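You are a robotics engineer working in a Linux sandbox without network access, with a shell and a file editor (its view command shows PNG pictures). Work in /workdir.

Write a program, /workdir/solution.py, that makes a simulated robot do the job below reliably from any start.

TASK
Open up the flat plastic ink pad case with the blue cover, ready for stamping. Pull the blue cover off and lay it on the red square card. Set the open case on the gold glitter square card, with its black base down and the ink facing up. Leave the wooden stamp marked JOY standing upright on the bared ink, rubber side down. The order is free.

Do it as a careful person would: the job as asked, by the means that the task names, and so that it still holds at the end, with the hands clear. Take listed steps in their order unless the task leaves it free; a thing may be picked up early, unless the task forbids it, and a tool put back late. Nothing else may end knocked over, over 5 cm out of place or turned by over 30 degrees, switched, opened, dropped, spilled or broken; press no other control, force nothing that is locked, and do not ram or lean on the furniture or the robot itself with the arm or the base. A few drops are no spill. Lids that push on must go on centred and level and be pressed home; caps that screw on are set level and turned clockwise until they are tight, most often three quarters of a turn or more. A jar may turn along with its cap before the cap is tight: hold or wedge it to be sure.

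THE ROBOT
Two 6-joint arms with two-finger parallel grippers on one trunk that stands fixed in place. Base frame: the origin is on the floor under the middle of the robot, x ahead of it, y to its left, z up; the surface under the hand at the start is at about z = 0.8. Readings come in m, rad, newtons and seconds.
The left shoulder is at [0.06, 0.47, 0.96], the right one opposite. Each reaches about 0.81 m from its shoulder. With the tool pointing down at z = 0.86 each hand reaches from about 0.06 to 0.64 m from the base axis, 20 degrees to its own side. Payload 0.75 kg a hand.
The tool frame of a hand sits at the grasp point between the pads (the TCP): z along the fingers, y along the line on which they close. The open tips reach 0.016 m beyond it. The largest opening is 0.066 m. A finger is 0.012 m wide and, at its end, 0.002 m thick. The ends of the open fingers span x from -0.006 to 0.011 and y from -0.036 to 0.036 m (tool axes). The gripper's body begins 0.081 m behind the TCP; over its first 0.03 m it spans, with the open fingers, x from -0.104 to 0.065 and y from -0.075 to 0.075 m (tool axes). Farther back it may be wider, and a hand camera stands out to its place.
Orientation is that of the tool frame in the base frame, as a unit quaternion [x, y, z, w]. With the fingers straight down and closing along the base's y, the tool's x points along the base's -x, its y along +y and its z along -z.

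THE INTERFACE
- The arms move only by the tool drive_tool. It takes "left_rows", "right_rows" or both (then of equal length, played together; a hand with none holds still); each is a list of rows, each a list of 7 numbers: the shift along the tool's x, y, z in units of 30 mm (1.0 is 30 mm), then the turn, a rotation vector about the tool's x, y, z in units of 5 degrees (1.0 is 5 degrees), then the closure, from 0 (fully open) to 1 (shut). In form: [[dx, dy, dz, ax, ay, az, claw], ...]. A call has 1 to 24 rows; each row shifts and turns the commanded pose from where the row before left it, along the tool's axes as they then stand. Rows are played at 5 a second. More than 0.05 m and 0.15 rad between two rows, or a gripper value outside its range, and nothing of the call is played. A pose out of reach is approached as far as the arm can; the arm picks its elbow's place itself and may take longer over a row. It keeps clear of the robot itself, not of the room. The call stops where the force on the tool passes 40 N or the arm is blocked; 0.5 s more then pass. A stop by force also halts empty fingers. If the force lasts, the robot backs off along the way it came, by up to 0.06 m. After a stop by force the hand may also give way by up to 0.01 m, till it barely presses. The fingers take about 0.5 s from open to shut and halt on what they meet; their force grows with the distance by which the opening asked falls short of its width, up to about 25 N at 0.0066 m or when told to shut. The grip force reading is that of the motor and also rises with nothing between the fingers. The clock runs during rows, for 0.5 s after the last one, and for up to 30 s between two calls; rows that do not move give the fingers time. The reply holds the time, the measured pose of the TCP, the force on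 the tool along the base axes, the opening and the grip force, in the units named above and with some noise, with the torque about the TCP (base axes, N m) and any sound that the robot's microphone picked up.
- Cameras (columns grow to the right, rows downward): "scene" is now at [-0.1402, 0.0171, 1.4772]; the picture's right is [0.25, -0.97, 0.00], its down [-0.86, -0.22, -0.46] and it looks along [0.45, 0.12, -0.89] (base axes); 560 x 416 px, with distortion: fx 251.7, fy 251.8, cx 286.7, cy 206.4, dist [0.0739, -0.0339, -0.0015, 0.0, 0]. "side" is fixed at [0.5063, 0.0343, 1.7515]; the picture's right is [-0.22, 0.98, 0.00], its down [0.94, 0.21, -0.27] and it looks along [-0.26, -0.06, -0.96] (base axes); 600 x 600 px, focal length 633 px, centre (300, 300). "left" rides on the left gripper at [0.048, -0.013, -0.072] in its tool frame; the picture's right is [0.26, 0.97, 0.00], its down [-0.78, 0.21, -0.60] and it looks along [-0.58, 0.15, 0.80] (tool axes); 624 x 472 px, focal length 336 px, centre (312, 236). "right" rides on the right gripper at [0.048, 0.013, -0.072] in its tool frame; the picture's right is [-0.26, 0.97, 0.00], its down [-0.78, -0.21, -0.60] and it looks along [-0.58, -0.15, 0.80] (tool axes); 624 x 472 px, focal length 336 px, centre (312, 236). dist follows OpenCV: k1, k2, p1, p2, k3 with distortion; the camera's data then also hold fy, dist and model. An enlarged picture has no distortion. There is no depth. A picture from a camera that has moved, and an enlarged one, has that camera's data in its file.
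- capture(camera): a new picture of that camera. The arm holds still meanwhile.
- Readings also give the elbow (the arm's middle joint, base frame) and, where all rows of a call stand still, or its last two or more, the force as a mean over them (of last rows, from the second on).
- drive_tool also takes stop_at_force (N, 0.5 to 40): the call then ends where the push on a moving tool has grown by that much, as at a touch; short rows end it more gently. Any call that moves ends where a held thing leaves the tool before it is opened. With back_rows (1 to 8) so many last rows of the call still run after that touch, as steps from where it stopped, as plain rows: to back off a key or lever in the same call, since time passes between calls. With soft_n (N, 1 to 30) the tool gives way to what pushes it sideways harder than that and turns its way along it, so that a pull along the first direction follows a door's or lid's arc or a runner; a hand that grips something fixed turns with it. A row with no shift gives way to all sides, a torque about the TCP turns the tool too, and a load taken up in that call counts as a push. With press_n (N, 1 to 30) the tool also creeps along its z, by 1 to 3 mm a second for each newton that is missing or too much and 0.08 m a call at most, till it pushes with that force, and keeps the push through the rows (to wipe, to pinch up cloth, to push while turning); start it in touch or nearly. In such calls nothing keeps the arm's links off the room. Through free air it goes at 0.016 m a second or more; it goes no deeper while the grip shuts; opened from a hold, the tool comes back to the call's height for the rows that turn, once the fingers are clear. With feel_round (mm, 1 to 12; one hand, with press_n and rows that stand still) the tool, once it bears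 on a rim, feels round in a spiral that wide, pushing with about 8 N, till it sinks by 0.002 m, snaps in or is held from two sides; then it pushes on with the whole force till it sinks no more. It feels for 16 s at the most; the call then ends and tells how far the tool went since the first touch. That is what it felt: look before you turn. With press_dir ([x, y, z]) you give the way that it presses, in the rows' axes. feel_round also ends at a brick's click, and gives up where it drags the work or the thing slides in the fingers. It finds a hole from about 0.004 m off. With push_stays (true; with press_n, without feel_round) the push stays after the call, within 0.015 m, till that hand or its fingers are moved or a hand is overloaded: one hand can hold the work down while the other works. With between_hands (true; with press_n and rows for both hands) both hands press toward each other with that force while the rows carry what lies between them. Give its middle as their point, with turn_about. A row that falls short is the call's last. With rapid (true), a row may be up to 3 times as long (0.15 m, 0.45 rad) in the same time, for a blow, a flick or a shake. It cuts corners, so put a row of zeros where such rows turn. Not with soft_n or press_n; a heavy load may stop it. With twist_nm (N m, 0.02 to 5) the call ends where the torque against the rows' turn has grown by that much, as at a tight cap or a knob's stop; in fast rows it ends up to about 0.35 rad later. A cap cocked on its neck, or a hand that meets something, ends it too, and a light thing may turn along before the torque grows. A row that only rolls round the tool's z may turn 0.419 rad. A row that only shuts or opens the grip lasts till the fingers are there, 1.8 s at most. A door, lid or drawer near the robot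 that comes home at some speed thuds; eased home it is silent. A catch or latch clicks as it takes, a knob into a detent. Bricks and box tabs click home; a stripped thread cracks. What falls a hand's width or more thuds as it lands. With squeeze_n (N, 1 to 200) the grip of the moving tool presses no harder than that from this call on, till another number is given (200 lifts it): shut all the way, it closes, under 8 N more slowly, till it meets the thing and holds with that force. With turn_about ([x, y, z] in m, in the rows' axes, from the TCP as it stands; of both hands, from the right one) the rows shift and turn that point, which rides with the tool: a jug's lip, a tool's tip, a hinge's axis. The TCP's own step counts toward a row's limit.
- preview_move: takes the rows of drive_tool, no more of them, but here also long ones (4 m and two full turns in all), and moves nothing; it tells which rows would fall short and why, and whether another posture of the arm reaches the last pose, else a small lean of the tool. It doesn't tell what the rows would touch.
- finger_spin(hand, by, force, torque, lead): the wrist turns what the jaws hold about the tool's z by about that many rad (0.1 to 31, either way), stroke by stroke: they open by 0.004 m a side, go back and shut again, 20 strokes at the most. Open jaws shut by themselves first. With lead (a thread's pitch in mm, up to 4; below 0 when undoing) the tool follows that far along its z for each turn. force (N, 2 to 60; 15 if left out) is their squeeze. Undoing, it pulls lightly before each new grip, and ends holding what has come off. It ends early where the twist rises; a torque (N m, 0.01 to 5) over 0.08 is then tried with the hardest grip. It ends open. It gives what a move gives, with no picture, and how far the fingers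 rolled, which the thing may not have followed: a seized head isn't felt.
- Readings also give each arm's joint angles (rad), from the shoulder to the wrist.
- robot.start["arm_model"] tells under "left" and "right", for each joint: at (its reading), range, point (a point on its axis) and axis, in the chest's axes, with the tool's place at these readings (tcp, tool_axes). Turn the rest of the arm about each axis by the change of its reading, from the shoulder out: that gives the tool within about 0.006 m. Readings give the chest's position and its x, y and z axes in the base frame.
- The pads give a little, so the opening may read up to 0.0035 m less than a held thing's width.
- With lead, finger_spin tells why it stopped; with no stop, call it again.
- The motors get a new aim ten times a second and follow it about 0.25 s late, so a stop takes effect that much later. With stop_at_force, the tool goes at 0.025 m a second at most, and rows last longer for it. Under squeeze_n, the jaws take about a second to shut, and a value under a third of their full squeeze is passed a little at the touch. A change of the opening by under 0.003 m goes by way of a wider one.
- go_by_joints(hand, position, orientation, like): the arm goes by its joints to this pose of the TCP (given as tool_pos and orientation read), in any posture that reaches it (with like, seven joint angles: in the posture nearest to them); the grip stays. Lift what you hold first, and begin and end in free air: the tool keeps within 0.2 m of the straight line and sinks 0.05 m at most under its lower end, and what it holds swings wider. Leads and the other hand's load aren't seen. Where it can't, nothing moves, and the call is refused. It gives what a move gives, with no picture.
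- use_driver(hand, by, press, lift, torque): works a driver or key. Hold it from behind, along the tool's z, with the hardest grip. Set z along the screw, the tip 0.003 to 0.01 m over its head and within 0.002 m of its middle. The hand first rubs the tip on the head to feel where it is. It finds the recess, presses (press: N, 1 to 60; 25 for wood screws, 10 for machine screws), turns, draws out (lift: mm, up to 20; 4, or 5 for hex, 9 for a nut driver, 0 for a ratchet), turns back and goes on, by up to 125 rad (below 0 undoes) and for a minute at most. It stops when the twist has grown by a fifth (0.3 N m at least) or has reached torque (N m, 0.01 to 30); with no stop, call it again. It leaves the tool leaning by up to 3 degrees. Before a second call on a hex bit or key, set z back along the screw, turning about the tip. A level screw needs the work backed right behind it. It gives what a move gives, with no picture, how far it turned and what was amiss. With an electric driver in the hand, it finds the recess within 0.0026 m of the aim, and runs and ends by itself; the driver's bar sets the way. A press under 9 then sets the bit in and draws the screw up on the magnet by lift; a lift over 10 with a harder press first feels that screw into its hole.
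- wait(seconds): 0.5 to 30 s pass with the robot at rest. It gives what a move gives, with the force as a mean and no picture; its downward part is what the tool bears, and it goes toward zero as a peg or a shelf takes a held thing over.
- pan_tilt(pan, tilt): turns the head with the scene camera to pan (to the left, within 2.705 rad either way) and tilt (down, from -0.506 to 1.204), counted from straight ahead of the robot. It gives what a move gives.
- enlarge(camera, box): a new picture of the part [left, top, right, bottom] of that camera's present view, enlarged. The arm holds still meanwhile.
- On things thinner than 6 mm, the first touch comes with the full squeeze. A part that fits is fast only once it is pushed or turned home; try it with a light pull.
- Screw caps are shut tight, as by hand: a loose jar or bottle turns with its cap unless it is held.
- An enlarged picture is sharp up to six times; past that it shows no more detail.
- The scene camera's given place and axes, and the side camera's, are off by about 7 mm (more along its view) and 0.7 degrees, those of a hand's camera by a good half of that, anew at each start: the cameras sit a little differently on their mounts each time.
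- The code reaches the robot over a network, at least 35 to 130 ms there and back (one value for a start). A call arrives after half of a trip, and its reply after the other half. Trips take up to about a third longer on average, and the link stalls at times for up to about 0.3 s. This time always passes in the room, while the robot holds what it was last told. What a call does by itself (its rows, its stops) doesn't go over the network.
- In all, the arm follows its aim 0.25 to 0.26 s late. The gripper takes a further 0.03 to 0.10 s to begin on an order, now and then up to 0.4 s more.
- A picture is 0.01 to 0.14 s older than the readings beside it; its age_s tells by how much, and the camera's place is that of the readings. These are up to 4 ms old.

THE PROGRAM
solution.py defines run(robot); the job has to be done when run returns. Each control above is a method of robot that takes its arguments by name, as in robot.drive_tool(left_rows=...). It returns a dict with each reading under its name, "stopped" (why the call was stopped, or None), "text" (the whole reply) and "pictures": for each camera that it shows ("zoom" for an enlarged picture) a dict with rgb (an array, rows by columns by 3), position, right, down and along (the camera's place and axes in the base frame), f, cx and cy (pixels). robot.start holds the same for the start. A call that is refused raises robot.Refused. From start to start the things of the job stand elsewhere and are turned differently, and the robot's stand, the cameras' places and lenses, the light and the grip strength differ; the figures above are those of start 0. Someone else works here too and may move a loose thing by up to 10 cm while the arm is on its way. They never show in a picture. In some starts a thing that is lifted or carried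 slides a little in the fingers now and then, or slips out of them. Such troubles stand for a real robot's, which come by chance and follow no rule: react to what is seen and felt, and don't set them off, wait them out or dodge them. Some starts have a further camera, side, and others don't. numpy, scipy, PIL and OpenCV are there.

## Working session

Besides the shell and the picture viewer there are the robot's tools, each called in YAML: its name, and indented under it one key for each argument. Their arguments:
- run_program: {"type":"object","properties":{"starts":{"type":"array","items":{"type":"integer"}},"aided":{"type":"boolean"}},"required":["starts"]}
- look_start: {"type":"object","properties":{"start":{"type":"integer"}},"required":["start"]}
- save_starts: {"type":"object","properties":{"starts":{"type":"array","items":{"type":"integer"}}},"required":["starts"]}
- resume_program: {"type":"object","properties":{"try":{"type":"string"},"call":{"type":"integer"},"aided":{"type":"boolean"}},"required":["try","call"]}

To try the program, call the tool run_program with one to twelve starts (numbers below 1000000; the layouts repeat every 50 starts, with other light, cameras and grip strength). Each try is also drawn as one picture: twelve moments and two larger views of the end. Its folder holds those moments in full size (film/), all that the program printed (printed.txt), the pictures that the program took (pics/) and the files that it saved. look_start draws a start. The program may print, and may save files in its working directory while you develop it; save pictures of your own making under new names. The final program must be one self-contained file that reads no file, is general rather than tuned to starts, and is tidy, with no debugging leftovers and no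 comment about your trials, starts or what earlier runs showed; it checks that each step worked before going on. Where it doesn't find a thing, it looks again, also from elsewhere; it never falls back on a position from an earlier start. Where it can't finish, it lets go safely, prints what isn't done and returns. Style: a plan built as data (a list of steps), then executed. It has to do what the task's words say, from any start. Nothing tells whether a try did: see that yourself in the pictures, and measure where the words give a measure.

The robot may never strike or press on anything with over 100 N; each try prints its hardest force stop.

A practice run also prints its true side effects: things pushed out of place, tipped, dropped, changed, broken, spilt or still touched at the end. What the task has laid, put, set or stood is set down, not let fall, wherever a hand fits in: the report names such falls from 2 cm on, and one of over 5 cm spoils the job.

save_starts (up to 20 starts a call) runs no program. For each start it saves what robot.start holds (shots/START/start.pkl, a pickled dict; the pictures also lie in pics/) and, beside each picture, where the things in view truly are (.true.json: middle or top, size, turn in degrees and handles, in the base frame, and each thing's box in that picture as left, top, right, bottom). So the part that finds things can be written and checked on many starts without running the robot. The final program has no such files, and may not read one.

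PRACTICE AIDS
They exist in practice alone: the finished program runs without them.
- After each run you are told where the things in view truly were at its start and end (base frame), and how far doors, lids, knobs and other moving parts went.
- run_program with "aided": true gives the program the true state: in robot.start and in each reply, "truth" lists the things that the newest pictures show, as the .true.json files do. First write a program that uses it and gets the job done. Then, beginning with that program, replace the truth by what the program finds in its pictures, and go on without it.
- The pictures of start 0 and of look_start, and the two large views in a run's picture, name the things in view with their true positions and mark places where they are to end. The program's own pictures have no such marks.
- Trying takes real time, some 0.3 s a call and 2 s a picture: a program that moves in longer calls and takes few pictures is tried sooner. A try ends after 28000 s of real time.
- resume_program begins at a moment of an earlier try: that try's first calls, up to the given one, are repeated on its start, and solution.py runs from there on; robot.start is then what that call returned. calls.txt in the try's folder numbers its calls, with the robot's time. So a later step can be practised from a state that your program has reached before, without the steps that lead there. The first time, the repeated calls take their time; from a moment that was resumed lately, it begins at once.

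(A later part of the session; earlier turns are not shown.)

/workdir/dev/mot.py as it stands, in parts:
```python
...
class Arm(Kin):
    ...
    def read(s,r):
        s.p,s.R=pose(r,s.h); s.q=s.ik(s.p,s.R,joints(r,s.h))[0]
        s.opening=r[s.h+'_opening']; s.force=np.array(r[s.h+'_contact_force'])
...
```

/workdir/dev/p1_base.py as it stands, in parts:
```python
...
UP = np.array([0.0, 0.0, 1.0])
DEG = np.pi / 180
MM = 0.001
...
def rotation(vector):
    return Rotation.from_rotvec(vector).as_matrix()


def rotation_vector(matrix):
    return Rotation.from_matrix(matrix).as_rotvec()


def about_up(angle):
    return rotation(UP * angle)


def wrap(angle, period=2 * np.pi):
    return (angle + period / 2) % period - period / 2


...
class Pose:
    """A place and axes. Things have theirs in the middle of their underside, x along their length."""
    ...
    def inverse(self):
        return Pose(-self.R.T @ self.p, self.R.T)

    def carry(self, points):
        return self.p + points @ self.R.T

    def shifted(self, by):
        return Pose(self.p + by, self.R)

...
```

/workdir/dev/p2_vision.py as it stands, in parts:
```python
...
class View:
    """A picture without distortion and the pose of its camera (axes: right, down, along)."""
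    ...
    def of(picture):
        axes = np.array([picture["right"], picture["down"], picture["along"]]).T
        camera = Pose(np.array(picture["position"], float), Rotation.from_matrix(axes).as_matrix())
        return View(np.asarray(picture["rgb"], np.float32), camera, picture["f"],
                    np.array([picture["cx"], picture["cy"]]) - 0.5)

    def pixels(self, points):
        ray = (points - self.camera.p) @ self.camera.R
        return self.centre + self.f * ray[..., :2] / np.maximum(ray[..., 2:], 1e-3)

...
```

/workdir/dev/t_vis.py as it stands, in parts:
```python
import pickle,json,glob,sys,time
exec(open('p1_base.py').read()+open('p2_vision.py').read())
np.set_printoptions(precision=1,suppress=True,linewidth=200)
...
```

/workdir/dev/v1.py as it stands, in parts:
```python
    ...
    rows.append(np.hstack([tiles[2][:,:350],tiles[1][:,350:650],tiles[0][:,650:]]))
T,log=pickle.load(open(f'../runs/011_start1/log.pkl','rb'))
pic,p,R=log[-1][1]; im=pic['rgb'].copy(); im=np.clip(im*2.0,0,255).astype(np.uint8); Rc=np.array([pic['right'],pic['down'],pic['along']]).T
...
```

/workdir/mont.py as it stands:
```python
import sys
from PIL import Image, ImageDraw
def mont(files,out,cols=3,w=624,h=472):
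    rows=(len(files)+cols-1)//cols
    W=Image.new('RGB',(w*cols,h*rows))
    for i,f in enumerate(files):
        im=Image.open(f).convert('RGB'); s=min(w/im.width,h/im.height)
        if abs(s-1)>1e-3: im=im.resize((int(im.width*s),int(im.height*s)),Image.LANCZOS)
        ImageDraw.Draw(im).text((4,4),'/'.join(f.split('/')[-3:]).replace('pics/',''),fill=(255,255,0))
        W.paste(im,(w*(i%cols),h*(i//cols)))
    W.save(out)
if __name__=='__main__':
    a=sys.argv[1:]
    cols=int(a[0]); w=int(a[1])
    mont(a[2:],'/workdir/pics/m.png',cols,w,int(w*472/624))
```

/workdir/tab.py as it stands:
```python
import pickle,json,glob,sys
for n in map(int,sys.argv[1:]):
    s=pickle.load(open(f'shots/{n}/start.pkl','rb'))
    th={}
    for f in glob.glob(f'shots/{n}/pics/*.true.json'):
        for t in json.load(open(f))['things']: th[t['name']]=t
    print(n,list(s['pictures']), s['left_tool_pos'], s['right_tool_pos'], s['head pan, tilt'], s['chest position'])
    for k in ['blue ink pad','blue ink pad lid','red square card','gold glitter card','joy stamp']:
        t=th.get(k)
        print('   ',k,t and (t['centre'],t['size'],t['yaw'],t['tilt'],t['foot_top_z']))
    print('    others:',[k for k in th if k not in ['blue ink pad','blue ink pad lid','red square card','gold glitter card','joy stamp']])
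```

```bash
cd /workdir; python tab.py 0 1 2 3 4 5 6 7 8 9 10 11 12 13 14 15 16 17 18 19 | cut -c1-200 | grep -v "others\|lid"; python tab.py 0 5 | grep others; cat shots/0/pics/000_scene.true.json | head -c 2500
```

```text
0 ['scene', 'right', 'left', 'side'] [0.3355, 0.1136, 1.0488] [0.3435, -0.2384, 1.0968] [0.251, 1.089] [0.0, 0.0, 0.9598]
    blue ink pad ([0.47, 0.12, 0.807], [0.075, 0.052, 0.014], -90.0, 0, [0.8, 0.813])
    red square card ([0.366, 0.307, 0.8], [0.08, 0.08, 0.0], 66.0, 0, [0.8, 0.8])
    gold glitter card ([0.351, -0.084, 0.8], [0.08, 0.08, 0.0], -148.0, 0, [0.8, 0.8])
    joy stamp ([0.444, -0.231, 0.813], [0.05, 0.03, 0.026], 79.0, 0, [0.8, 0.826])
1 ['scene', 'right', 'left', 'side'] [0.3469, 0.0742, 1.0254] [0.3156, -0.1605, 1.0483] [0.119, 1.009] [0.0, -0.0001, 0.9598]
    blue ink pad ([0.42, 0.07, 0.807], [0.075, 0.052, 0.014], -90.0, 0, [0.8, 0.813])
    red square card ([0.367, 0.188, 0.8], [0.08, 0.08, 0.0], 31.0, 0, [0.8, 0.8])
    gold glitter card ([0.389, -0.075, 0.8], [0.08, 0.08, 0.0], 138.0, 0, [0.8, 0.8])
    joy stamp ([0.291, -0.108, 0.813], [0.05, 0.03, 0.026], 112.0, 0, [0.8, 0.826])
2 ['scene', 'right', 'left', 'side'] [0.2762, 0.0889, 1.0577] [0.3115, -0.1695, 1.0929] [0.073, 0.834] [0.0, -0.0001, 0.9599]
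    blue ink pad ([0.42, 0.07, 0.807], [0.075, 0.052, 0.014], -90.0, 0, [0.8, 0.813])
    red square card ([0.305, 0.23, 0.8], [0.08, 0.08, 0.0], 24.0, 0, [0.8, 0.8])
    gold glitter card ([0.387, -0.061, 0.8], [0.08, 0.08, 0.0], -83.0, 0, [0.8, 0.8])
    joy stamp ([0.298, -0.122, 0.813], [0.05, 0.03, 0.026], -169.0, 0, [0.8, 0.826])
3 ['scene', 'right', 'left', 'side'] [0.3938, 0.14, 0.9761] [0.3447, -0.2377, 1.0905] [0.183, 0.805] [-0.0002, -0.0, 0.96]
    blue ink pad ([0.42, 0.07, 0.807], [0.075, 0.052, 0.014], -90.0, 0, [0.8, 0.813])
    red square card ([0.316, 0.133, 0.8], [0.08, 0.08, 0.0], 150.0, 0, [0.8, 0.8])
    gold glitter card ([0.335, -0.088, 0.8], [0.08, 0.08, 0.0], -1.0, 0, [0.8, 0.8])
    joy stamp ([0.44, -0.168, 0.813], [0.05, 0.03, 0.026], -102.0, 0, [0.8, 0.826])
4 ['scene', 'right', 'left', 'side'] [0.3505, 0.0511, 0.9754] [0.3666, -0.2661, 1.0982] [0.077, 0.803] [-0.0001, -0.0, 0.9599]
    blue ink pad ([0.42, 0.07, 0.807], [0.075, 0.052, 0.014], -90.0, 0, [0.8, 0.813])
    red square card ([0.285, 0.188, 0.8], [0.08, 0.08, 0.0], 73.0, 0, [0.8, 0.8])
    gold glitter card ([0.379, -0.057, 0.8], [0.08, 0.08, 0.0], 37.0, 0, [0.8, 0.8])
    joy stamp ([0.335, -0.26, 0.813], [0.05, 0.03, 0.026], 149.0, 0, [0.8, 0.826])
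5 ['scene', 'right', 'left', 'side'] [0.2836, 0.0594, 1.047] [0.3098, -0.1722, 1.0876] [-0.138, 1.037] [-0.0001, 0.0001, 0.9601]
    blue ink pad ([0.47, 0.07, 0.807], [0.075, 0.052, 0.014], -90.0, 0, [0.8, 0.813])
    red square card ([0.392, 0.228, 0.8], [0.08, 0.08, 0.0], 33.0, 0, [0.8, 0.8])
    gold glitter card ([0.391, -0.061, 0.8], [0.08, 0.08, 0.0], 78.0, 0, [0.8, 0.8])
    joy stamp ([0.466, -0.196, 0.813], [0.05, 0.03, 0.026], 38.0, 0, [0.8, 0.826])
6 ['scene', 'right', 'left', 'side'] [0.2829, 0.0667, 1.0636] [0.3459, -0.305, 1.0258] [0.002, 0.887] [-0.0001, -0.0, 0.9599]
    blue ink pad ([0.42, 0.07, 0.807], [0.075, 0.052, 0.014], -90.0, 0, [0.8, 0.813])
    red square card ([0.385, 0.193, 0.8], [0.08, 0.08, 0.0], -109.0, 0, [0.8, 0.8])
    gold glitter card ([0.295, -0.109, 0.8], [0.08, 0.08, 0.0], -54.0, 0, [0.8, 0.8])
    joy stamp ([0.307, -0.222, 0.813], [0.05, 0.03, 0.026], 103.0, 0, [0.8, 0.826])
7 ['scene', 'right', 'left', 'side'] [0.3422, 0.0906, 0.9762] [0.3144, -0.1626, 1.0721] [0.049, 0.724] [0.0002, -0.0, 0.96]
    blue ink pad ([0.47, 0.07, 0.807], [0.075, 0.052, 0.014], -90.0, 0, [0.8, 0.813])
    red square card ([0.359, 0.229, 0.8], [0.08, 0.08, 0.0], -127.0, 0, [0.8, 0.8])
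    gold glitter card ([0.363, -0.014, 0.8], [0.08, 0.08, 0.0], -120.0, 0, [0.8, 0.8])
    joy stamp ([0.454, -0.212, 0.813], [0.05, 0.03, 0.026], 94.0, 0, [0.8, 0.826])
8 ['scene', 'right', 'left', 'side'] [0.3514, 0.0425, 0.9744] [0.4075, -0.3362, 1.0031] [0.021, 1.1] [0.0001, 0.0, 0.96]
    blue ink pad ([0.42, 0.07, 0.807], [0.075, 0.052, 0.014], -90.0, 0, [0.8, 0.813])
    red square card ([0.336, 0.29, 0.8], [0.08, 0.08, 0.0], 132.0, 0, [0.8, 0.8])
    gold glitter card ([0.377, -0.091, 0.8], [0.08, 0.08, 0.0], -54.0, 0, [0.8, 0.8])
    joy stamp ([0.423, -0.256, 0.813], [0.05, 0.03, 0.026], 120.0, 0, [0.8, 0.826])
9 ['scene', 'right', 'left', 'side'] [0.3444, 0.0829, 1.0348] [0.4484, -0.3153, 0.9982] [0.038, 0.944] [0.0001, 0.0001, 0.9599]
    blue ink pad ([0.47, 0.02, 0.807], [0.075, 0.052, 0.014], -90.0, 0, [0.8, 0.813])
    red square card ([0.387, 0.16, 0.8], [0.08, 0.08, 0.0], 67.0, 0, [0.8, 0.8])
    gold glitter card ([0.385, -0.11, 0.8], [0.08, 0.08, 0.0], 81.0, 0, [0.8, 0.8])
    joy stamp ([0.415, -0.257, 0.813], [0.05, 0.03, 0.026], -61.0, 0, [0.8, 0.826])
10 ['scene', 'right', 'left', 'side'] [0.3522, 0.0405, 1.0242] [0.3406, -0.2439, 1.0949] [-0.169, 1.044] [0.0001, -0.0, 0.9601]
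    blue ink pad ([0.47, 0.02, 0.807], [0.075, 0.052, 0.014], -90.0, 0, [0.8, 0.813])
    red square card ([0.38, 0.19, 0.8], [0.08, 0.08, 0.0], -29.0, 0, [0.8, 0.8])
    gold glitter card ([0.405, -0.108, 0.8], [0.08, 0.08, 0.0], -79.0, 0, [0.8, 0.8])
    joy stamp ([0.358, -0.284, 0.813], [0.05, 0.03, 0.026], -105.0, 0, [0.8, 0.826])
11 ['scene', 'right', 'left', 'side'] [0.3719, 0.1913, 1.0056] [0.3175, -0.1565, 1.0656] [0.089, 0.883] [0.0, -0.0001, 0.96]
    blue ink pad ([0.47, 0.12, 0.807], [0.075, 0.052, 0.014], -90.0, 0, [0.8, 0.813])
    red square card ([0.346, 0.274, 0.8], [0.08, 0.08, 0.0], -42.0, 0, [0.8, 0.8])
    gold glitter card ([0.467, -0.097, 0.8], [0.08, 0.08, 0.0], 8.0, 0, [0.8, 0.8])
    joy stamp ([0.358, -0.058, 0.813], [0.05, 0.03, 0.026], 8.0, 0, [0.8, 0.826])
12 ['scene', 'right', 'left', 'side'] [0.3481, 0.0632, 0.9754] [0.2619, -0.1245, 1.0772] [0.082, 1.061] [-0.0, 0.0001, 0.9603]
    blue ink pad ([0.42, 0.07, 0.807], [0.075, 0.052, 0.014], -90.0, 0, [0.8, 0.813])
    red square card ([0.391, 0.248, 0.8], [0.08, 0.08, 0.0], -125.0, 0, [0.8, 0.8])
    gold glitter card ([0.369, -0.055, 0.8], [0.08, 0.08, 0.0], -40.0, 0, [0.8, 0.8])
    joy stamp ([0.339, -0.16, 0.813], [0.05, 0.03, 0.026], -151.0, 0, [0.8, 0.826])
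13 ['scene', 'right', 'left', 'side'] [0.3458, 0.0779, 1.0145] [0.4308, -0.2774, 1.0249] [0.122, 0.838] [0.0001, -0.0001, 0.9599]
    blue ink pad ([0.47, 0.07, 0.807], [0.075, 0.052, 0.014], -90.0, 0, [0.8, 0.813])
    red square card ([0.392, 0.265, 0.8], [0.08, 0.08, 0.0], -5.0, 0, [0.8, 0.8])
    gold glitter card ([0.333, -0.076, 0.8], [0.08, 0.08, 0.0], -84.0, 0, [0.8, 0.8])
    joy stamp ([0.442, -0.28, 0.813], [0.05, 0.03, 0.026], -139.0, 0, [0.8, 0.826])
14 ['scene', 'right', 'left', 'side'] [0.3455, 0.0794, 1.0418] [0.2611, -0.1258, 1.0785] [0.136, 1.087] [-0.0002, 0.0, 0.96]
    blue ink pad ([0.42, 0.07, 0.807], [0.075, 0.052, 0.014], -90.0, 0, [0.8, 0.813])
    red square card ([0.396, 0.251, 0.8], [0.08, 0.08, 0.0], -76.0, 0, [0.8, 0.8])
    gold glitter card ([0.277, -0.028, 0.8], [0.08, 0.08, 0.0], -142.0, 0, [0.8, 0.8])
    joy stamp ([0.443, -0.155, 0.813], [0.05, 0.03, 0.026], -98.0, 0, [0.8, 0.826])
15 ['scene', 'right', 'left', 'side'] [0.3388, 0.1032, 1.0307] [0.3397, -0.2451, 1.0898] [0.244, 1.091] [0.0001, 0.0001, 0.9598]
    blue ink pad ([0.42, 0.07, 0.807], [0.075, 0.052, 0.014], -90.0, 0, [0.8, 0.813])
    red square card ([0.374, 0.21, 0.8], [0.08, 0.08, 0.0], -142.0, 0, [0.8, 0.8])
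    gold glitter card ([0.357, -0.046, 0.8], [0.08, 0.08, 0.0], 103.0, 0, [0.8, 0.8])
    joy stamp ([0.387, -0.207, 0.813], [0.05, 0.03, 0.026], 9.0, 0, [0.8, 0.826])
16 ['scene', 'right', 'left', 'side'] [0.3267, 0.1368, 1.0057] [0.3323, -0.1231, 1.0145] [0.087, 0.892] [-0.0002, -0.0001, 0.96]
    blue ink pad ([0.42, 0.17, 0.807], [0.075, 0.052, 0.014], -90.0, 0, [0.8, 0.813])
    red square card ([0.38, 0.386, 0.8], [0.08, 0.08, 0.0], -130.0, 0, [0.8, 0.8])
    gold glitter card ([0.381, 0.026, 0.8], [0.08, 0.08, 0.0], -37.0, 0, [0.8, 0.8])
    joy stamp ([0.43, -0.182, 0.813], [0.05, 0.03, 0.026], 129.0, 0, [0.8, 0.826])
17 ['scene', 'right', 'left', 'side'] [0.2665, 0.1167, 1.0877] [0.2653, -0.1153, 1.0805] [0.126, 0.778] [0.0001, 0.0, 0.9602]
    blue ink pad ([0.42, 0.07, 0.807], [0.075, 0.052, 0.014], -90.0, 0, [0.8, 0.813])
    red square card ([0.395, 0.253, 0.8], [0.08, 0.08, 0.0], -46.0, 0, [0.8, 0.8])
    gold glitter card ([0.326, -0.015, 0.8], [0.08, 0.08, 0.0], -157.0, 0, [0.8, 0.8])
    joy stamp ([0.355, -0.123, 0.813], [0.05, 0.03, 0.026], -41.0, 0, [0.8, 0.826])
18 ['scene', 'right', 'left', 'side'] [0.2698, 0.1068, 1.0667] [0.371, -0.1935, 1.0216] [0.086, 0.951] [0.0, 0.0, 0.9599]
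    blue ink pad ([0.42, 0.07, 0.807], [0.075, 0.052, 0.014], -90.0, 0, [0.8, 0.813])
    red square card ([0.344, 0.261, 0.8], [0.08, 0.08, 0.0], -23.0, 0, [0.8, 0.8])
    gold glitter card ([0.36, -0.043, 0.8], [0.08, 0.08, 0.0], 163.0, 0, [0.8, 0.8])
    joy stamp ([0.394, -0.154, 0.813], [0.05, 0.03, 0.026], 94.0, 0, [0.8, 0.826])
19 ['scene', 'right', 'left', 'side'] [0.3335, 0.1205, 1.0129] [0.3078, -0.1762, 1.0585] [0.105, 0.976] [0.0, 0.0001, 0.9601]
    blue ink pad ([0.42, 0.07, 0.807], [0.075, 0.052, 0.014], -90.0, 0, [0.8, 0.813])
    red square card ([0.394, 0.347, 0.8], [0.08, 0.08, 0.0], -157.0, 0, [0.8, 0.8])
    gold glitter card ([0.383, -0.032, 0.8], [0.08, 0.08, 0.0], 100.0, 0, [0.8, 0.8])
    joy stamp ([0.297, -0.127, 0.813], [0.05, 0.03, 0.026], -167.0, 0, [0.8, 0.826])
    others: ['teal sparkle pen', 'teal pen cap', 'silver sparkle pen', 'small acrylic block', 'silver pen cap', 'medium silver snowflake', 'gold sparkle pen', 'medium snowflake die', 'gold pen cap', 'glue nozzle', 'fine-tip glue bottle']
    others: ['teal sparkle pen', 'silver sparkle pen', 'small acrylic block', 'teal pen cap', 'medium silver snowflake', 'gold sparkle pen', 'silver pen cap', 'wax picker']
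{"time_s": 0.0, "things": [{"name": "blue ink pad", "centre": [0.47, 0.12, 0.807], "size": [0.075, 0.052, 0.014], "yaw": -90.0, "tilt": 0, "foot_top_z": [0.8, 0.813], "box": [289, 141, 313, 152]}, {"name": "red square card", "centre": [0.366, 0.307, 0.8], "size": [0.08, 0.08, 0.0], "yaw": 66.0, "tilt": 0, "foot_top_z": [0.8, 0.8], "box": [226, 144, 258, 170]}, {"name": "gold glitter card", "centre": [0.351, -0.084, 0.8], "size": [0.08, 0.08, 0.0], "yaw": -148.0, "tilt": 0, "foot_top_z": [0.8, 0.8], "box": [338, 170, 370, 197]}, {"name": "joy stamp", "centre": [0.444, -0.231, 0.813], "size": [0.05, 0.03, 0.026], "yaw": 79.0, "tilt": 0, "foot_top_z": [0.8, 0.826], "box": [394, 159, 413, 174]}, {"name": "blue ink pad lid", "centre": [0.47, 0.12, 0.812], "size": [0.075, 0.052, 0.011], "yaw": -90.0, "tilt": 0, "foot_top_z": [0.807, 0.818], "box": [289, 134, 313, 150]}, {"name": "teal sparkle pen", "centre": [0.527, -0.265, 0.806], "size": [0.011, 0.011, 0.139], "yaw": 92.0, "tilt": 90, "foot_top_z": [0.8, 0.811], "box": [392, 146, 425, 154]}, {"name": "teal pen cap", "centre": [0.529, -0.32, 0.806], "size": [0.011, 0.011, 0.04], "yaw": 92.0, "tilt": 90, "foot_top_z": [0.8, 0.811], "box": [424, 150, 438, 156]}, {"name": "silver sparkle pen", "centre": [0.564, -0.268, 0.806], "size": [0.011, 0.011, 0.139], "yaw": 95.0, "tilt": 90, "foot_top_z": [0.8, 0.811], "box": [394, 139, 426, 146]}, {"name": "small acrylic block", "centre": [0.612, 0.092, 0.809], "size": [0.048, 0.048, 0.01], "yaw": -75.0, "tilt": 0, "foot_top_z": [0.804, 0.814], "box": [310, 110, 324, 122]}, {"name": "silver pen cap", "centre": [0.569, -0.324, 0.806], "size": [0.011, 0.011, 0.04], "yaw": 95.0, "tilt": 90, "foot_top_z": [0.8, 0.811], "box": [426, 142, 438, 147]}, {"name": "medium silver snowflake", "centre":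 [0.627, 0.102, 0.804], "size": [0.05, 0.05, 0.0], "yaw": -88.0, "tilt": 0, "foot_top_z": [0.804, 0.804]}, {"name": "gold sparkle pen", "centre": [0.601, -0.272, 0.806], "size": [0.011, 0.011, 0.139], "yaw": 98.0, "tilt": 90, "foot_top_z": [0.8, 0.811], "box": [396, 132, 427, 138]}, {"name": "medium snowflake die", "centre": [0.545, -0.425, 0.8], "size": [0.052, 0.052, 0.001], "yaw": -90.0, "tilt": 0, "foot_top_z": [0.8, 0.801], "box": [454, 150, 471, 163]}, {"name": "gold pen cap", "centre": [0.608, -0.327, 0.806], "size": [0.011, 0.011, 0.04], "yaw": 98.0, "tilt": 90, "foot_top_z": [0.8, 0.811], "box": [427, 134, 439, 139]}, {"name": "glue nozzle", "centre": [0.667, 0.112, 0.816], "size
```

View /workdir/start0/pics/000_side.png

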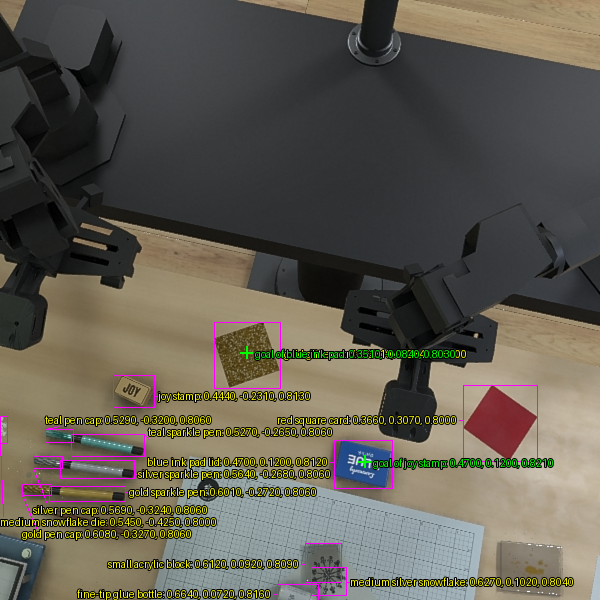

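```bash
cd /workdir; ls runs/007_start1/pics runs/011_start1/pics runs/009_start1/pics; python mont.py 3 600 runs/011_start1/pics/*zoom*.png runs/011_start7/pics/*zoom*.png | true
```

```text
runs/007_start1/pics:
022_zoom.json
022_zoom.png
024_zoom.json
024_zoom.png
026_zoom.json
026_zoom.png
028_zoom.json
028_zoom.png
030_zoom.json
030_zoom.png
032_zoom.json
032_zoom.png
034_zoom.json
034_zoom.png
037_zoom.json
037_zoom.png
039_zoom.json
039_zoom.png
041_zoom.json
041_zoom.png
043_zoom.json
043_zoom.png
045_zoom.json
045_zoom.png
047_zoom.json
047_zoom.png
048_right.json
048_right.png
049_left.json
049_left.png

runs/009_start1/pics:
024_zoom.json
024_zoom.png
026_zoom.json
026_zoom.png
029_zoom.json
029_zoom.png
031_zoom.json
031_zoom.png
033_zoom.json
033_zoom.png
035_zoom.json
035_zoom.png
037_zoom.json
037_zoom.png
039_zoom.json
039_zoom.png
041_zoom.json
041_zoom.png
044_zoom.json
044_zoom.png
046_zoom.json
046_zoom.png
048_zoom.json
048_zoom.png
050_zoom.json
050_zoom.png
052_zoom.json
052_zoom.png

runs/011_start1/pics:
000_left.json
000_left.png
000_right.json
000_right.png
000_scene.json
000_scene.png
000_side.json
000_side.png
004_scene.json
004_scene.png
005_zoom.json
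005_zoom.png
006_zoom.json
006_zoom.png
007_zoom.json
007_zoom.png
008_left.json
008_left.png
009_right.json
009_right.png
011_zoom.json
011_zoom.png
```

```bash
cd /workdir; python mont.py 3 560 runs/011_start1/pics/00[567]_zoom.png runs/011_start16/pics/00[567]_zoom.png runs/007_start1/pics/047_zoom.png runs/007_start1/pics/048_right.png runs/007_start1/pics/049_left.png
```

```text
(no output)
```

View /workdir/pics/m.png

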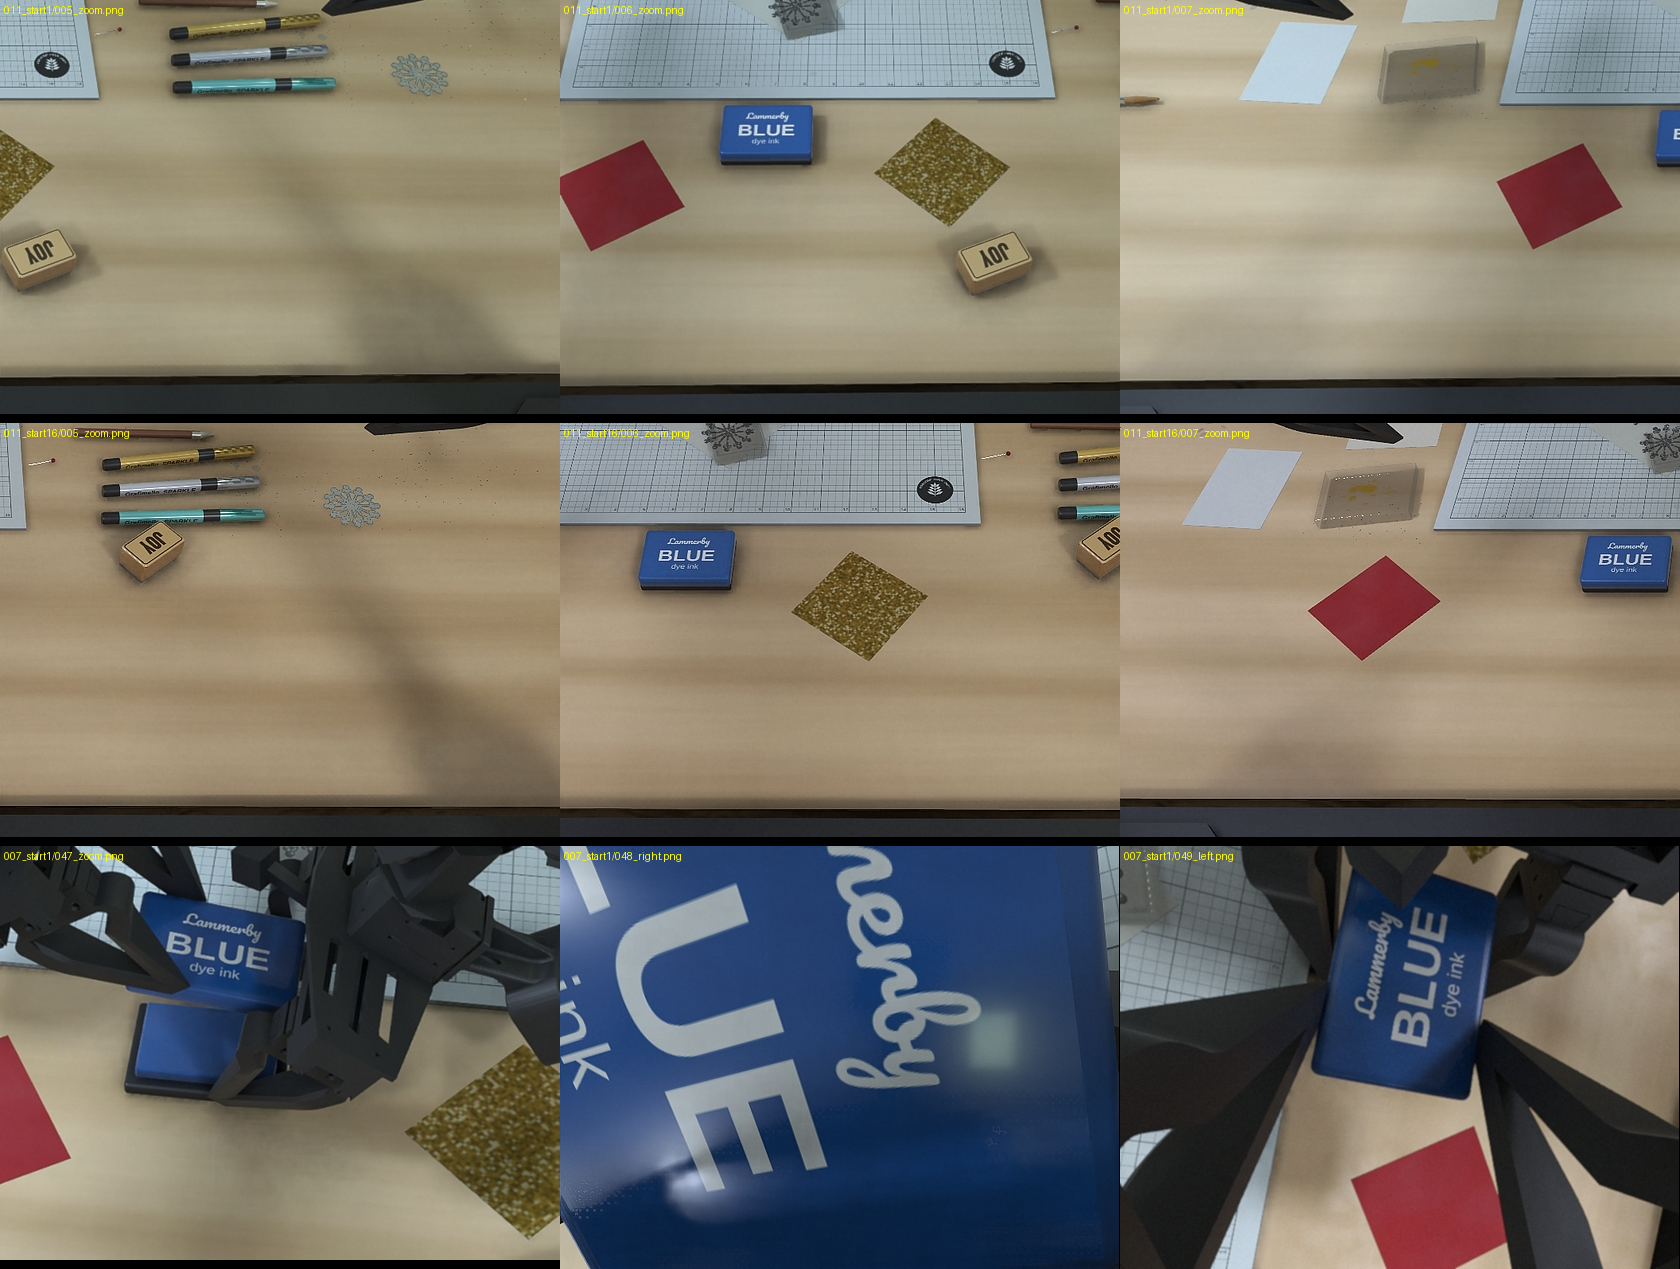

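```bash
cd /workdir; cat > dev/side.py <<'E'
import pickle
exec(open('p1_base.py').read()+open('p2_vision.py').read())
T,log=pickle.load(open('../runs/011_start1/log.pkl','rb'))
pic,p,R=log[-1][1]
v=View.of(pic); t=Pose(p,R)
xs=np.arange(-0.13,0.13,0.0003); zs=np.arange(-0.22,0.04,0.0003)
X,Z=np.meshgrid(xs,zs); G=np.dstack([X,0*X,Z]); uv=v.pixels(t.carry(G)).astype(np.float32)
im=cv2.remap(v.rgb,uv,None,cv2.INTER_LINEAR); im=np.uint8(255*(im/255)**0.55)
for x in np.arange(-0.12,0.13,0.02):
    c=int((x+0.13)/0.0003); cv2.line(im,(c,0),(c,im.shape[0]),(255,255,0),1); cv2.putText(im,'%d'%round(x*1000),(c+2,12),0,0.4,(255,0,0))
for z in np.arange(-0.2,0.04,0.02):
    c=int((z+0.22)/0.0003); cv2.line(im,(0,c),(im.shape[1],c),(255,255,0),1); cv2.putText(im,'%d'%round(z*1000),(2,c-2),0,0.4,(255,0,0))
cv2.imwrite('../pics/side.png',im[...,::-1])
E
cd dev; python side.py; cd ..; grep -h -i -o ".\{0,200\}commanded pose.\{0,200\}" runs/*/printed.txt runs/*/calls.txt | head -5; head -c 1200 runs/009_start1/calls.txt; python -c "
import pickle,numpy as np
s=pickle.load(open('shots/0/start.pkl','rb')); print(np.round(np.degrees(s['arm_model']['left']['range']))); print(np.round(np.degrees(s['arm_model']['right']['range']))); print(s['arm_model']['left']); print(s.keys())"
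```

```text
STOPPED stopped in row 2 (right hand): the force on the tool passed its limit at 40 N (the readings are from after the stop); the commanded pose is now the measured one
STOPPED stopped in row 2 (right hand): the force on the tool passed its limit at 40 N (the readings are from after the stop); the commanded pose is now the measured one
STOPPED stopped in row 1 (left hand): the force on the tool passed its limit at 40 N (the readings are from after the stop); the commanded pose is now the measured one
1 4.0 s drive_tool
2 4.8 s drive_tool
3 5.9 s drive_tool
4 7.1 s drive_tool
5 7.9 s drive_tool
6 8.6 s drive_tool
7 8.7 s capture
8 8.7 s enlarge
9 10.3 s drive_tool
10 11.5 s drive_tool
11 12.2 s drive_tool
12 12.3 s capture
13 13.7 s drive_tool
14 14.4 s drive_tool
15 15.2 s drive_tool
16 15.2 s capture
17 16.7 s drive_tool
18 18.3 s drive_tool
19 19.0 s drive_tool
20 19.1 s enlarge
21 19.9 s drive_tool
22 19.9 s enlarge
23 20.7 s drive_tool
24 20.7 s enlarge
25 21.5 s drive_tool
26 21.6 s enlarge
27 22.3 s drive_tool
28 22.4 s enlarge
29 23.1 s drive_tool
30 23.2 s enlarge
31 24.0 s drive_tool
32 24.0 s enlarge
33 24.8 s drive_tool
34 24.8 s enlarge
35 25.6 s drive_tool
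36 25.7 s enlarge
37 26.4 s drive_tool
38 26.5 s enlarge
39 27.5 s drive_tool
40 27.6 s enlarge
41 28.4 s drive_tool
42 28.4 s enlarge
43 29.4 s drive_tool
44 29.4 s enlarge
45 30.2 s drive_tool
46 30.2 s enlarge
[[-175.  175.]
 [-104.   70.]
 [   0.    0.]
 [   2.  178.]
 [-175.  175.]
 [-105.  126.]
 [-175.  175.]]
[[-175.  175.]
 [-104.   70.]
 [   0.    0.]
 [   2.  178.]
 [-175.  175.]
 [-105.  126.]
 [-175.  175.]]
{'at': [0.91298, 0.33126, 0.0, 1.15872, -0.00052, 1.66452, 0.91019], 'range': [[-3.05433, 3.05433], [-1.81514, 1.22173], [0.0, 0.0], [0.03491, 3.10669], [-3.05433, 3.05433], [-1.8326, 2.19911], [-3.05433, 3.05433]], 'point': [[0.06, 0.47, -0.048], [0.06, 0.47, 0.0], [0.06, 0.47, 0.0], [0.1541, 0.3482, 0.2643], [0.2759, 0.1905, 0.2805], [0.3369, 0.1116, 0.2886], [0.3361, 0.1127, 0.1838]], 'axis': [[0.0, 0.0, -1.0], [0.7913, 0.6114, 0.0], [0.0, 0.0, 0.0], [0.7913, 0.6114, 0.0], [-0.6094, 0.7888, -0.0808], [0.7913, 0.6114, 0.0006], [0.0074, -0.0105, 0.9999]], 'slides': [False, False, False, False, False, False, False], 'tcp': [0.3355, 0.1137, 0.0888], 'tool_axes': [[-1.0, 0.0019, 0.0066], [0.002, 0.9999, 0.0105], [-0.0066, 0.0105, -0.9999]]}
dict_keys(['stopped', 'text', 't', 'left_tool_pos', 'left_orientation', 'left_contact_force', 'left_moment', 'left_opening', 'left_gripper_force', 'left_joint angles', 'left_elbow', 'right_tool_pos', 'right_orientation', 'right_contact_force', 'right_moment', 'right_opening', 'right_gripper_force', 'right_joint angles', 'right_elbow', 'chest position', 'chest axes', 'head pan, tilt', 'pictures', 'arm_model'])
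```

View /workdir/pics/side.png

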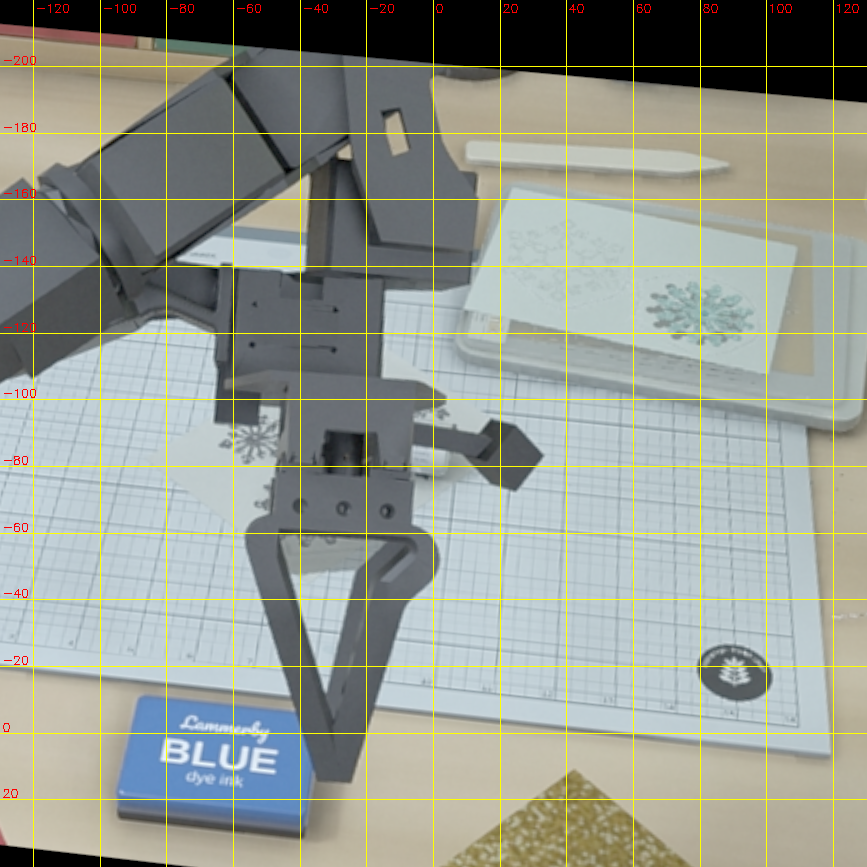

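```bash
cd /workdir; cat > dev/p3_arm.py <<'E'


# ---------------------------------------------------------------- arms

JOINTS = [0, 1, 3, 4, 5, 6]                   # which of the seven readings are joints
FULL_OPENING = 0.066
TIP = np.array([-1.5, 0.0, 16.2]) * MM        # the lowest corner of a leaning finger, in tool axes

# A joint only follows once its command leads it by this much (falling, rising): friction and sag.
LEAD = np.array([[-3, -23, -7, -2, -3, -2], [3, 13, 6, 2, 3, 2]]) * 0.001


def hand_axes(heading, lean):
    """Fingers down, the camera's side towards heading, the wrist leaning back from there."""
    return about_up(heading) @ np.diag([1.0, -1.0, -1.0]) @ rotation([0, lean, 0])


class Arm:
    """An arm's kinematics, its last readings and its last command."""

    def __init__(self, start, side):
        model = start["arm_model"][side]
        chest = Pose(np.array(start["chest position"]), squared(start["chest axes"]))
        axes = np.array(model["axis"])[JOINTS] @ chest.R.T
        self.side = side
        self.axes = axes / np.linalg.norm(axes, axis=1, keepdims=True)
        self.points = chest.carry(np.array(model["point"])[JOINTS])
        self.limits = np.array(model["range"])[JOINTS].T
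        self.model_q = np.array(model["at"])[JOINTS]
        self.model_tool = chest @ Pose(np.array(model["tcp"]), squared(model["tool_axes"]))
        self.lead = LEAD.copy()
        self.claw = 0.0
        self.fingers = Pose(np.zeros(3), np.eye(3))       # the tool as seen, from the tool as read
        self.load = None                                  # the thing between the fingers
        self.read(start)
        self.forget_command()

    def read(self, reply):
        self.tool = Pose(np.array(reply[self.side + "_tool_pos"]),
                         Rotation.from_quat(reply[self.side + "_orientation"]).as_matrix())
        self.opening = reply[self.side + "_opening"]
        q = np.array(reply[self.side + "_joint angles"])[JOINTS]
        exact = self.solve(self.tool, q)
        self.q = q if exact is None else exact

    def forget_command(self):
        self.aim, self.aim_q = self.tool, self.q

    def forward(self, q):
        """The tool's pose at these joint angles, and its Jacobian."""
        link, axes, points = Pose(np.zeros(3), np.eye(3)), [], []
        for axis, point, turn in zip(self.axes, self.points, rotation(self.axes * (q - self.model_q)[:, None])):
            axes.append(link.R @ axis)
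            points.append(link.carry(point))
            link = link @ Pose(point - turn @ point, turn)
        tool = link @ self.model_tool
        return tool, np.vstack([np.cross(axes, tool.p - points).T, np.transpose(axes)])

    def solve(self, goal, q):
        """Joint angles near q that put the tool at goal, or None."""
        for _ in range(12):
            tool, jacobian = self.forward(q)
            error = np.r_[goal.p - tool.p, rotation_vector(goal.R @ tool.R.T)]
            if np.abs(error).max() < 1e-5:
                return q
            step = np.linalg.solve(jacobian.T @ jacobian + 1e-6 * np.eye(6), jacobian.T @ error)
            q = np.clip(q + step / max(1.0, np.abs(step).max() / 0.3), *self.limits)
        return None

    def route(self, goal, q, stride=0.025):
        """Joint angles along a straight way from q to goal, turning whichever way the wrist can; or None."""
        start = self.forward(q)[0]
        shorter = wrap(2 * np.arctan2(*Rotation.from_matrix(goal.R @ start.R.T).as_quat()[2:]))
        for turn in (shorter, shorter - np.copysign(2 * np.pi, shorter)):
            bend = rotation_vector(start.R.T @ about_up(-turn) @ goal.R)
            length = max(np.linalg.norm(goal.p - start.p), (abs(turn) + np.linalg.norm(bend)) / 4)
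            way = [q]
            for part in np.linspace(0, 1, int(length / stride) + 2)[1:]:
                axes = about_up(turn * part) @ start.R @ rotation(bend * part)
                way.append(self.solve(Pose(start.p + part * (goal.p - start.p), axes), way[-1]))
                if way[-1] is None:
                    break
            else:
                return np.array(way)
        return None

    def strain(self, goals):
        """How near the joints come to their limits at a series of goals: about 1 at ease, inf out of reach."""
        q, worst = self.q, 0.0
        for goal in goals:
            way = self.route(goal, q, stride=0.08)
            if way is None:
                return np.inf
            q = way[-1]
            spare = min((q - self.limits[0]).min(), (self.limits[1] - q).min(), q[2] - 22 * DEG)
            worst = max(worst, 1 + (15 * DEG / spare) ** 2 if spare > 8 * DEG else np.inf)
        return worst

    def lead_along(self, way):
        """Commands that make the joints follow a way, and the direction that each joint went last."""
        commands, going, last = [], np.zeros(6), way[0]
        lead = np.clip(self.aim_q - self.q, *(self.lead.mean(axis=0) + [[-0.3], [0.3]] * np.diff(self.lead, axis=0)))
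        for q in way[1:]:
            moving = np.abs(q - last) > 0.0008
            going, last = np.where(moving, np.sign(q - last), going), np.where(moving, q, last)
            lead = np.where(moving, np.where(going > 0, self.lead[1], self.lead[0]), lead)
            commands.append(q + lead)
        return commands, going

    def learn_lead(self, going):
        """After a move through free air: note by how much the command still leads each joint."""
        for row, direction in enumerate((-1, 1)):
            self.lead[row] += 0.7 * (going == direction) * (self.aim_q - self.q - self.lead[row])
        self.lead = np.clip(self.lead, LEAD - 0.4 * np.diff(LEAD, axis=0), LEAD + 0.4 * np.diff(LEAD, axis=0))

    def rows(self, commands):
        """Rows for drive_tool that take the command through these joint angles."""
        rows = []
        for q in commands:
            step = self.aim.inverse() @ self.forward(q)[0]
            parts = int(max(np.linalg.norm(step.p) / 0.045, np.linalg.norm(rotation_vector(step.R)) / 0.13)) + 1
            for self.aim_q in np.linspace(self.aim_q, q, parts + 1)[1:]:
                aim = self.forward(self.aim_q)[0]
                step, self.aim = self.aim.inverse() @ aim, aim
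                rows.append([*(step.p / 0.03), *(rotation_vector(step.R) / (5 * DEG)), self.claw])
        return np.array(rows).tolist()
E
python - <<'E'
import re
p='/workdir/dev/p1_base.py'; s=open(p).read()
s=s.replace('''def about_up(angle):''','''def squared(axes):
    """The rotation whose columns are nearest to these three axes."""
    return Rotation.from_matrix(np.transpose(axes)).as_matrix()


def about_up(angle):''')
open(p,'w').write(s)
p='/workdir/dev/p2_vision.py'; s=open(p).read()
s=s.replace('''        axes = np.array([picture["right"], picture["down"], picture["along"]]).T
        camera = Pose(np.array(picture["position"], float), Rotation.from_matrix(axes).as_matrix())
''','''        camera = Pose(np.array(picture["position"]), squared([picture[axis] for axis in ("right", "down", "along")]))
''')
open(p,'w').write(s)
E
cat > solution.py <<'E'
import pickle
for f in ('p1_base','p2_vision','p3_arm'): exec(open(f'/workdir/dev/{f}.py').read())
np.set_printoptions(precision=1,suppress=True,linewidth=200)
def run(robot):
    A={h:Arm(robot.start,h) for h in ('left','right')}; log=[]; rng=np.random.default_rng(0)
    def move(a,goal,stride=0.025,learn=True):
        way=a.route(goal,a.q,stride); q0=a.q; aq0=a.aim_q
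        cmds,going=a.lead_along(way); rows=a.rows(cmds)
        for i in range(0,len(rows),24):
            r=robot.drive_tool(**{a.side+'_rows':rows[i:i+24]})
            for b in A.values(): b.read(r)
            if r['stopped']: print(r['stopped'])
        log.append((a.side,q0,aq0,way[-1],a.aim_q,a.q,going,a.tool.p-goal.p,len(rows)))
        if learn: a.learn_lead(going)
        return a.tool.p-goal.p
    L,R=A['left'],A['right']
    move(L,Pose(np.array([0.40,0.33,1.03]),hand_axes(-90*DEG,30*DEG)))
    robot.pan_tilt(pan=0,tilt=0.9)
    c=View.of(robot.capture(camera='scene')['pictures']['scene'])
    P=np.array([0.27,-0.05,0.98]); d=P+[0,0,0.1]-c.camera.p; d/=np.linalg.norm(d)
    x=np.array([0,-1.,0]); x-=d*(x@d); x/=np.linalg.norm(x); y=d; z=np.cross(x,y)
    if z[2]>0: y=-y; z=-z
    g=Pose(P,np.array([x,y,z]).T)
    if R.route(g,R.q) is not None:
        move(R,g); u,v=c.pixels(R.tool.carry(np.array([-0.04,0,-0.09])))
        x=robot.enlarge(camera='scene',box=[int(u-90),int(v-67),int(u+90),int(v+67)]); hand=(x['pictures']['zoom'],R.tool.p,R.tool.R)
    else: hand=None; print('no hand view')
    for a,P,h in ((R,(0.42,0.05,0.88),90),(R,(0.35,-0.2,0.88),170),(L,(0.42,0.1,0.88),-90)):
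        if a is L: move(R,Pose(np.array([0.40,-0.33,1.03]),hand_axes(90*DEG,30*DEG)))
        for k in range(4):
            g=Pose(np.array(P)+rng.uniform(-0.02,0.02,3),hand_axes(h*DEG,30*DEG))
            E=[move(a,g.shifted(0.025*UP)),move(a,g.shifted(0.025*UP)),move(a,g.shifted(0.006*UP),0.01),move(a,g,0.01),move(a,g,0.01)]
            print(a.side,*[e*1000 for e in E])
    pickle.dump((hand,log),open('log.pkl','wb'))
E
```

```text
(no output)
```

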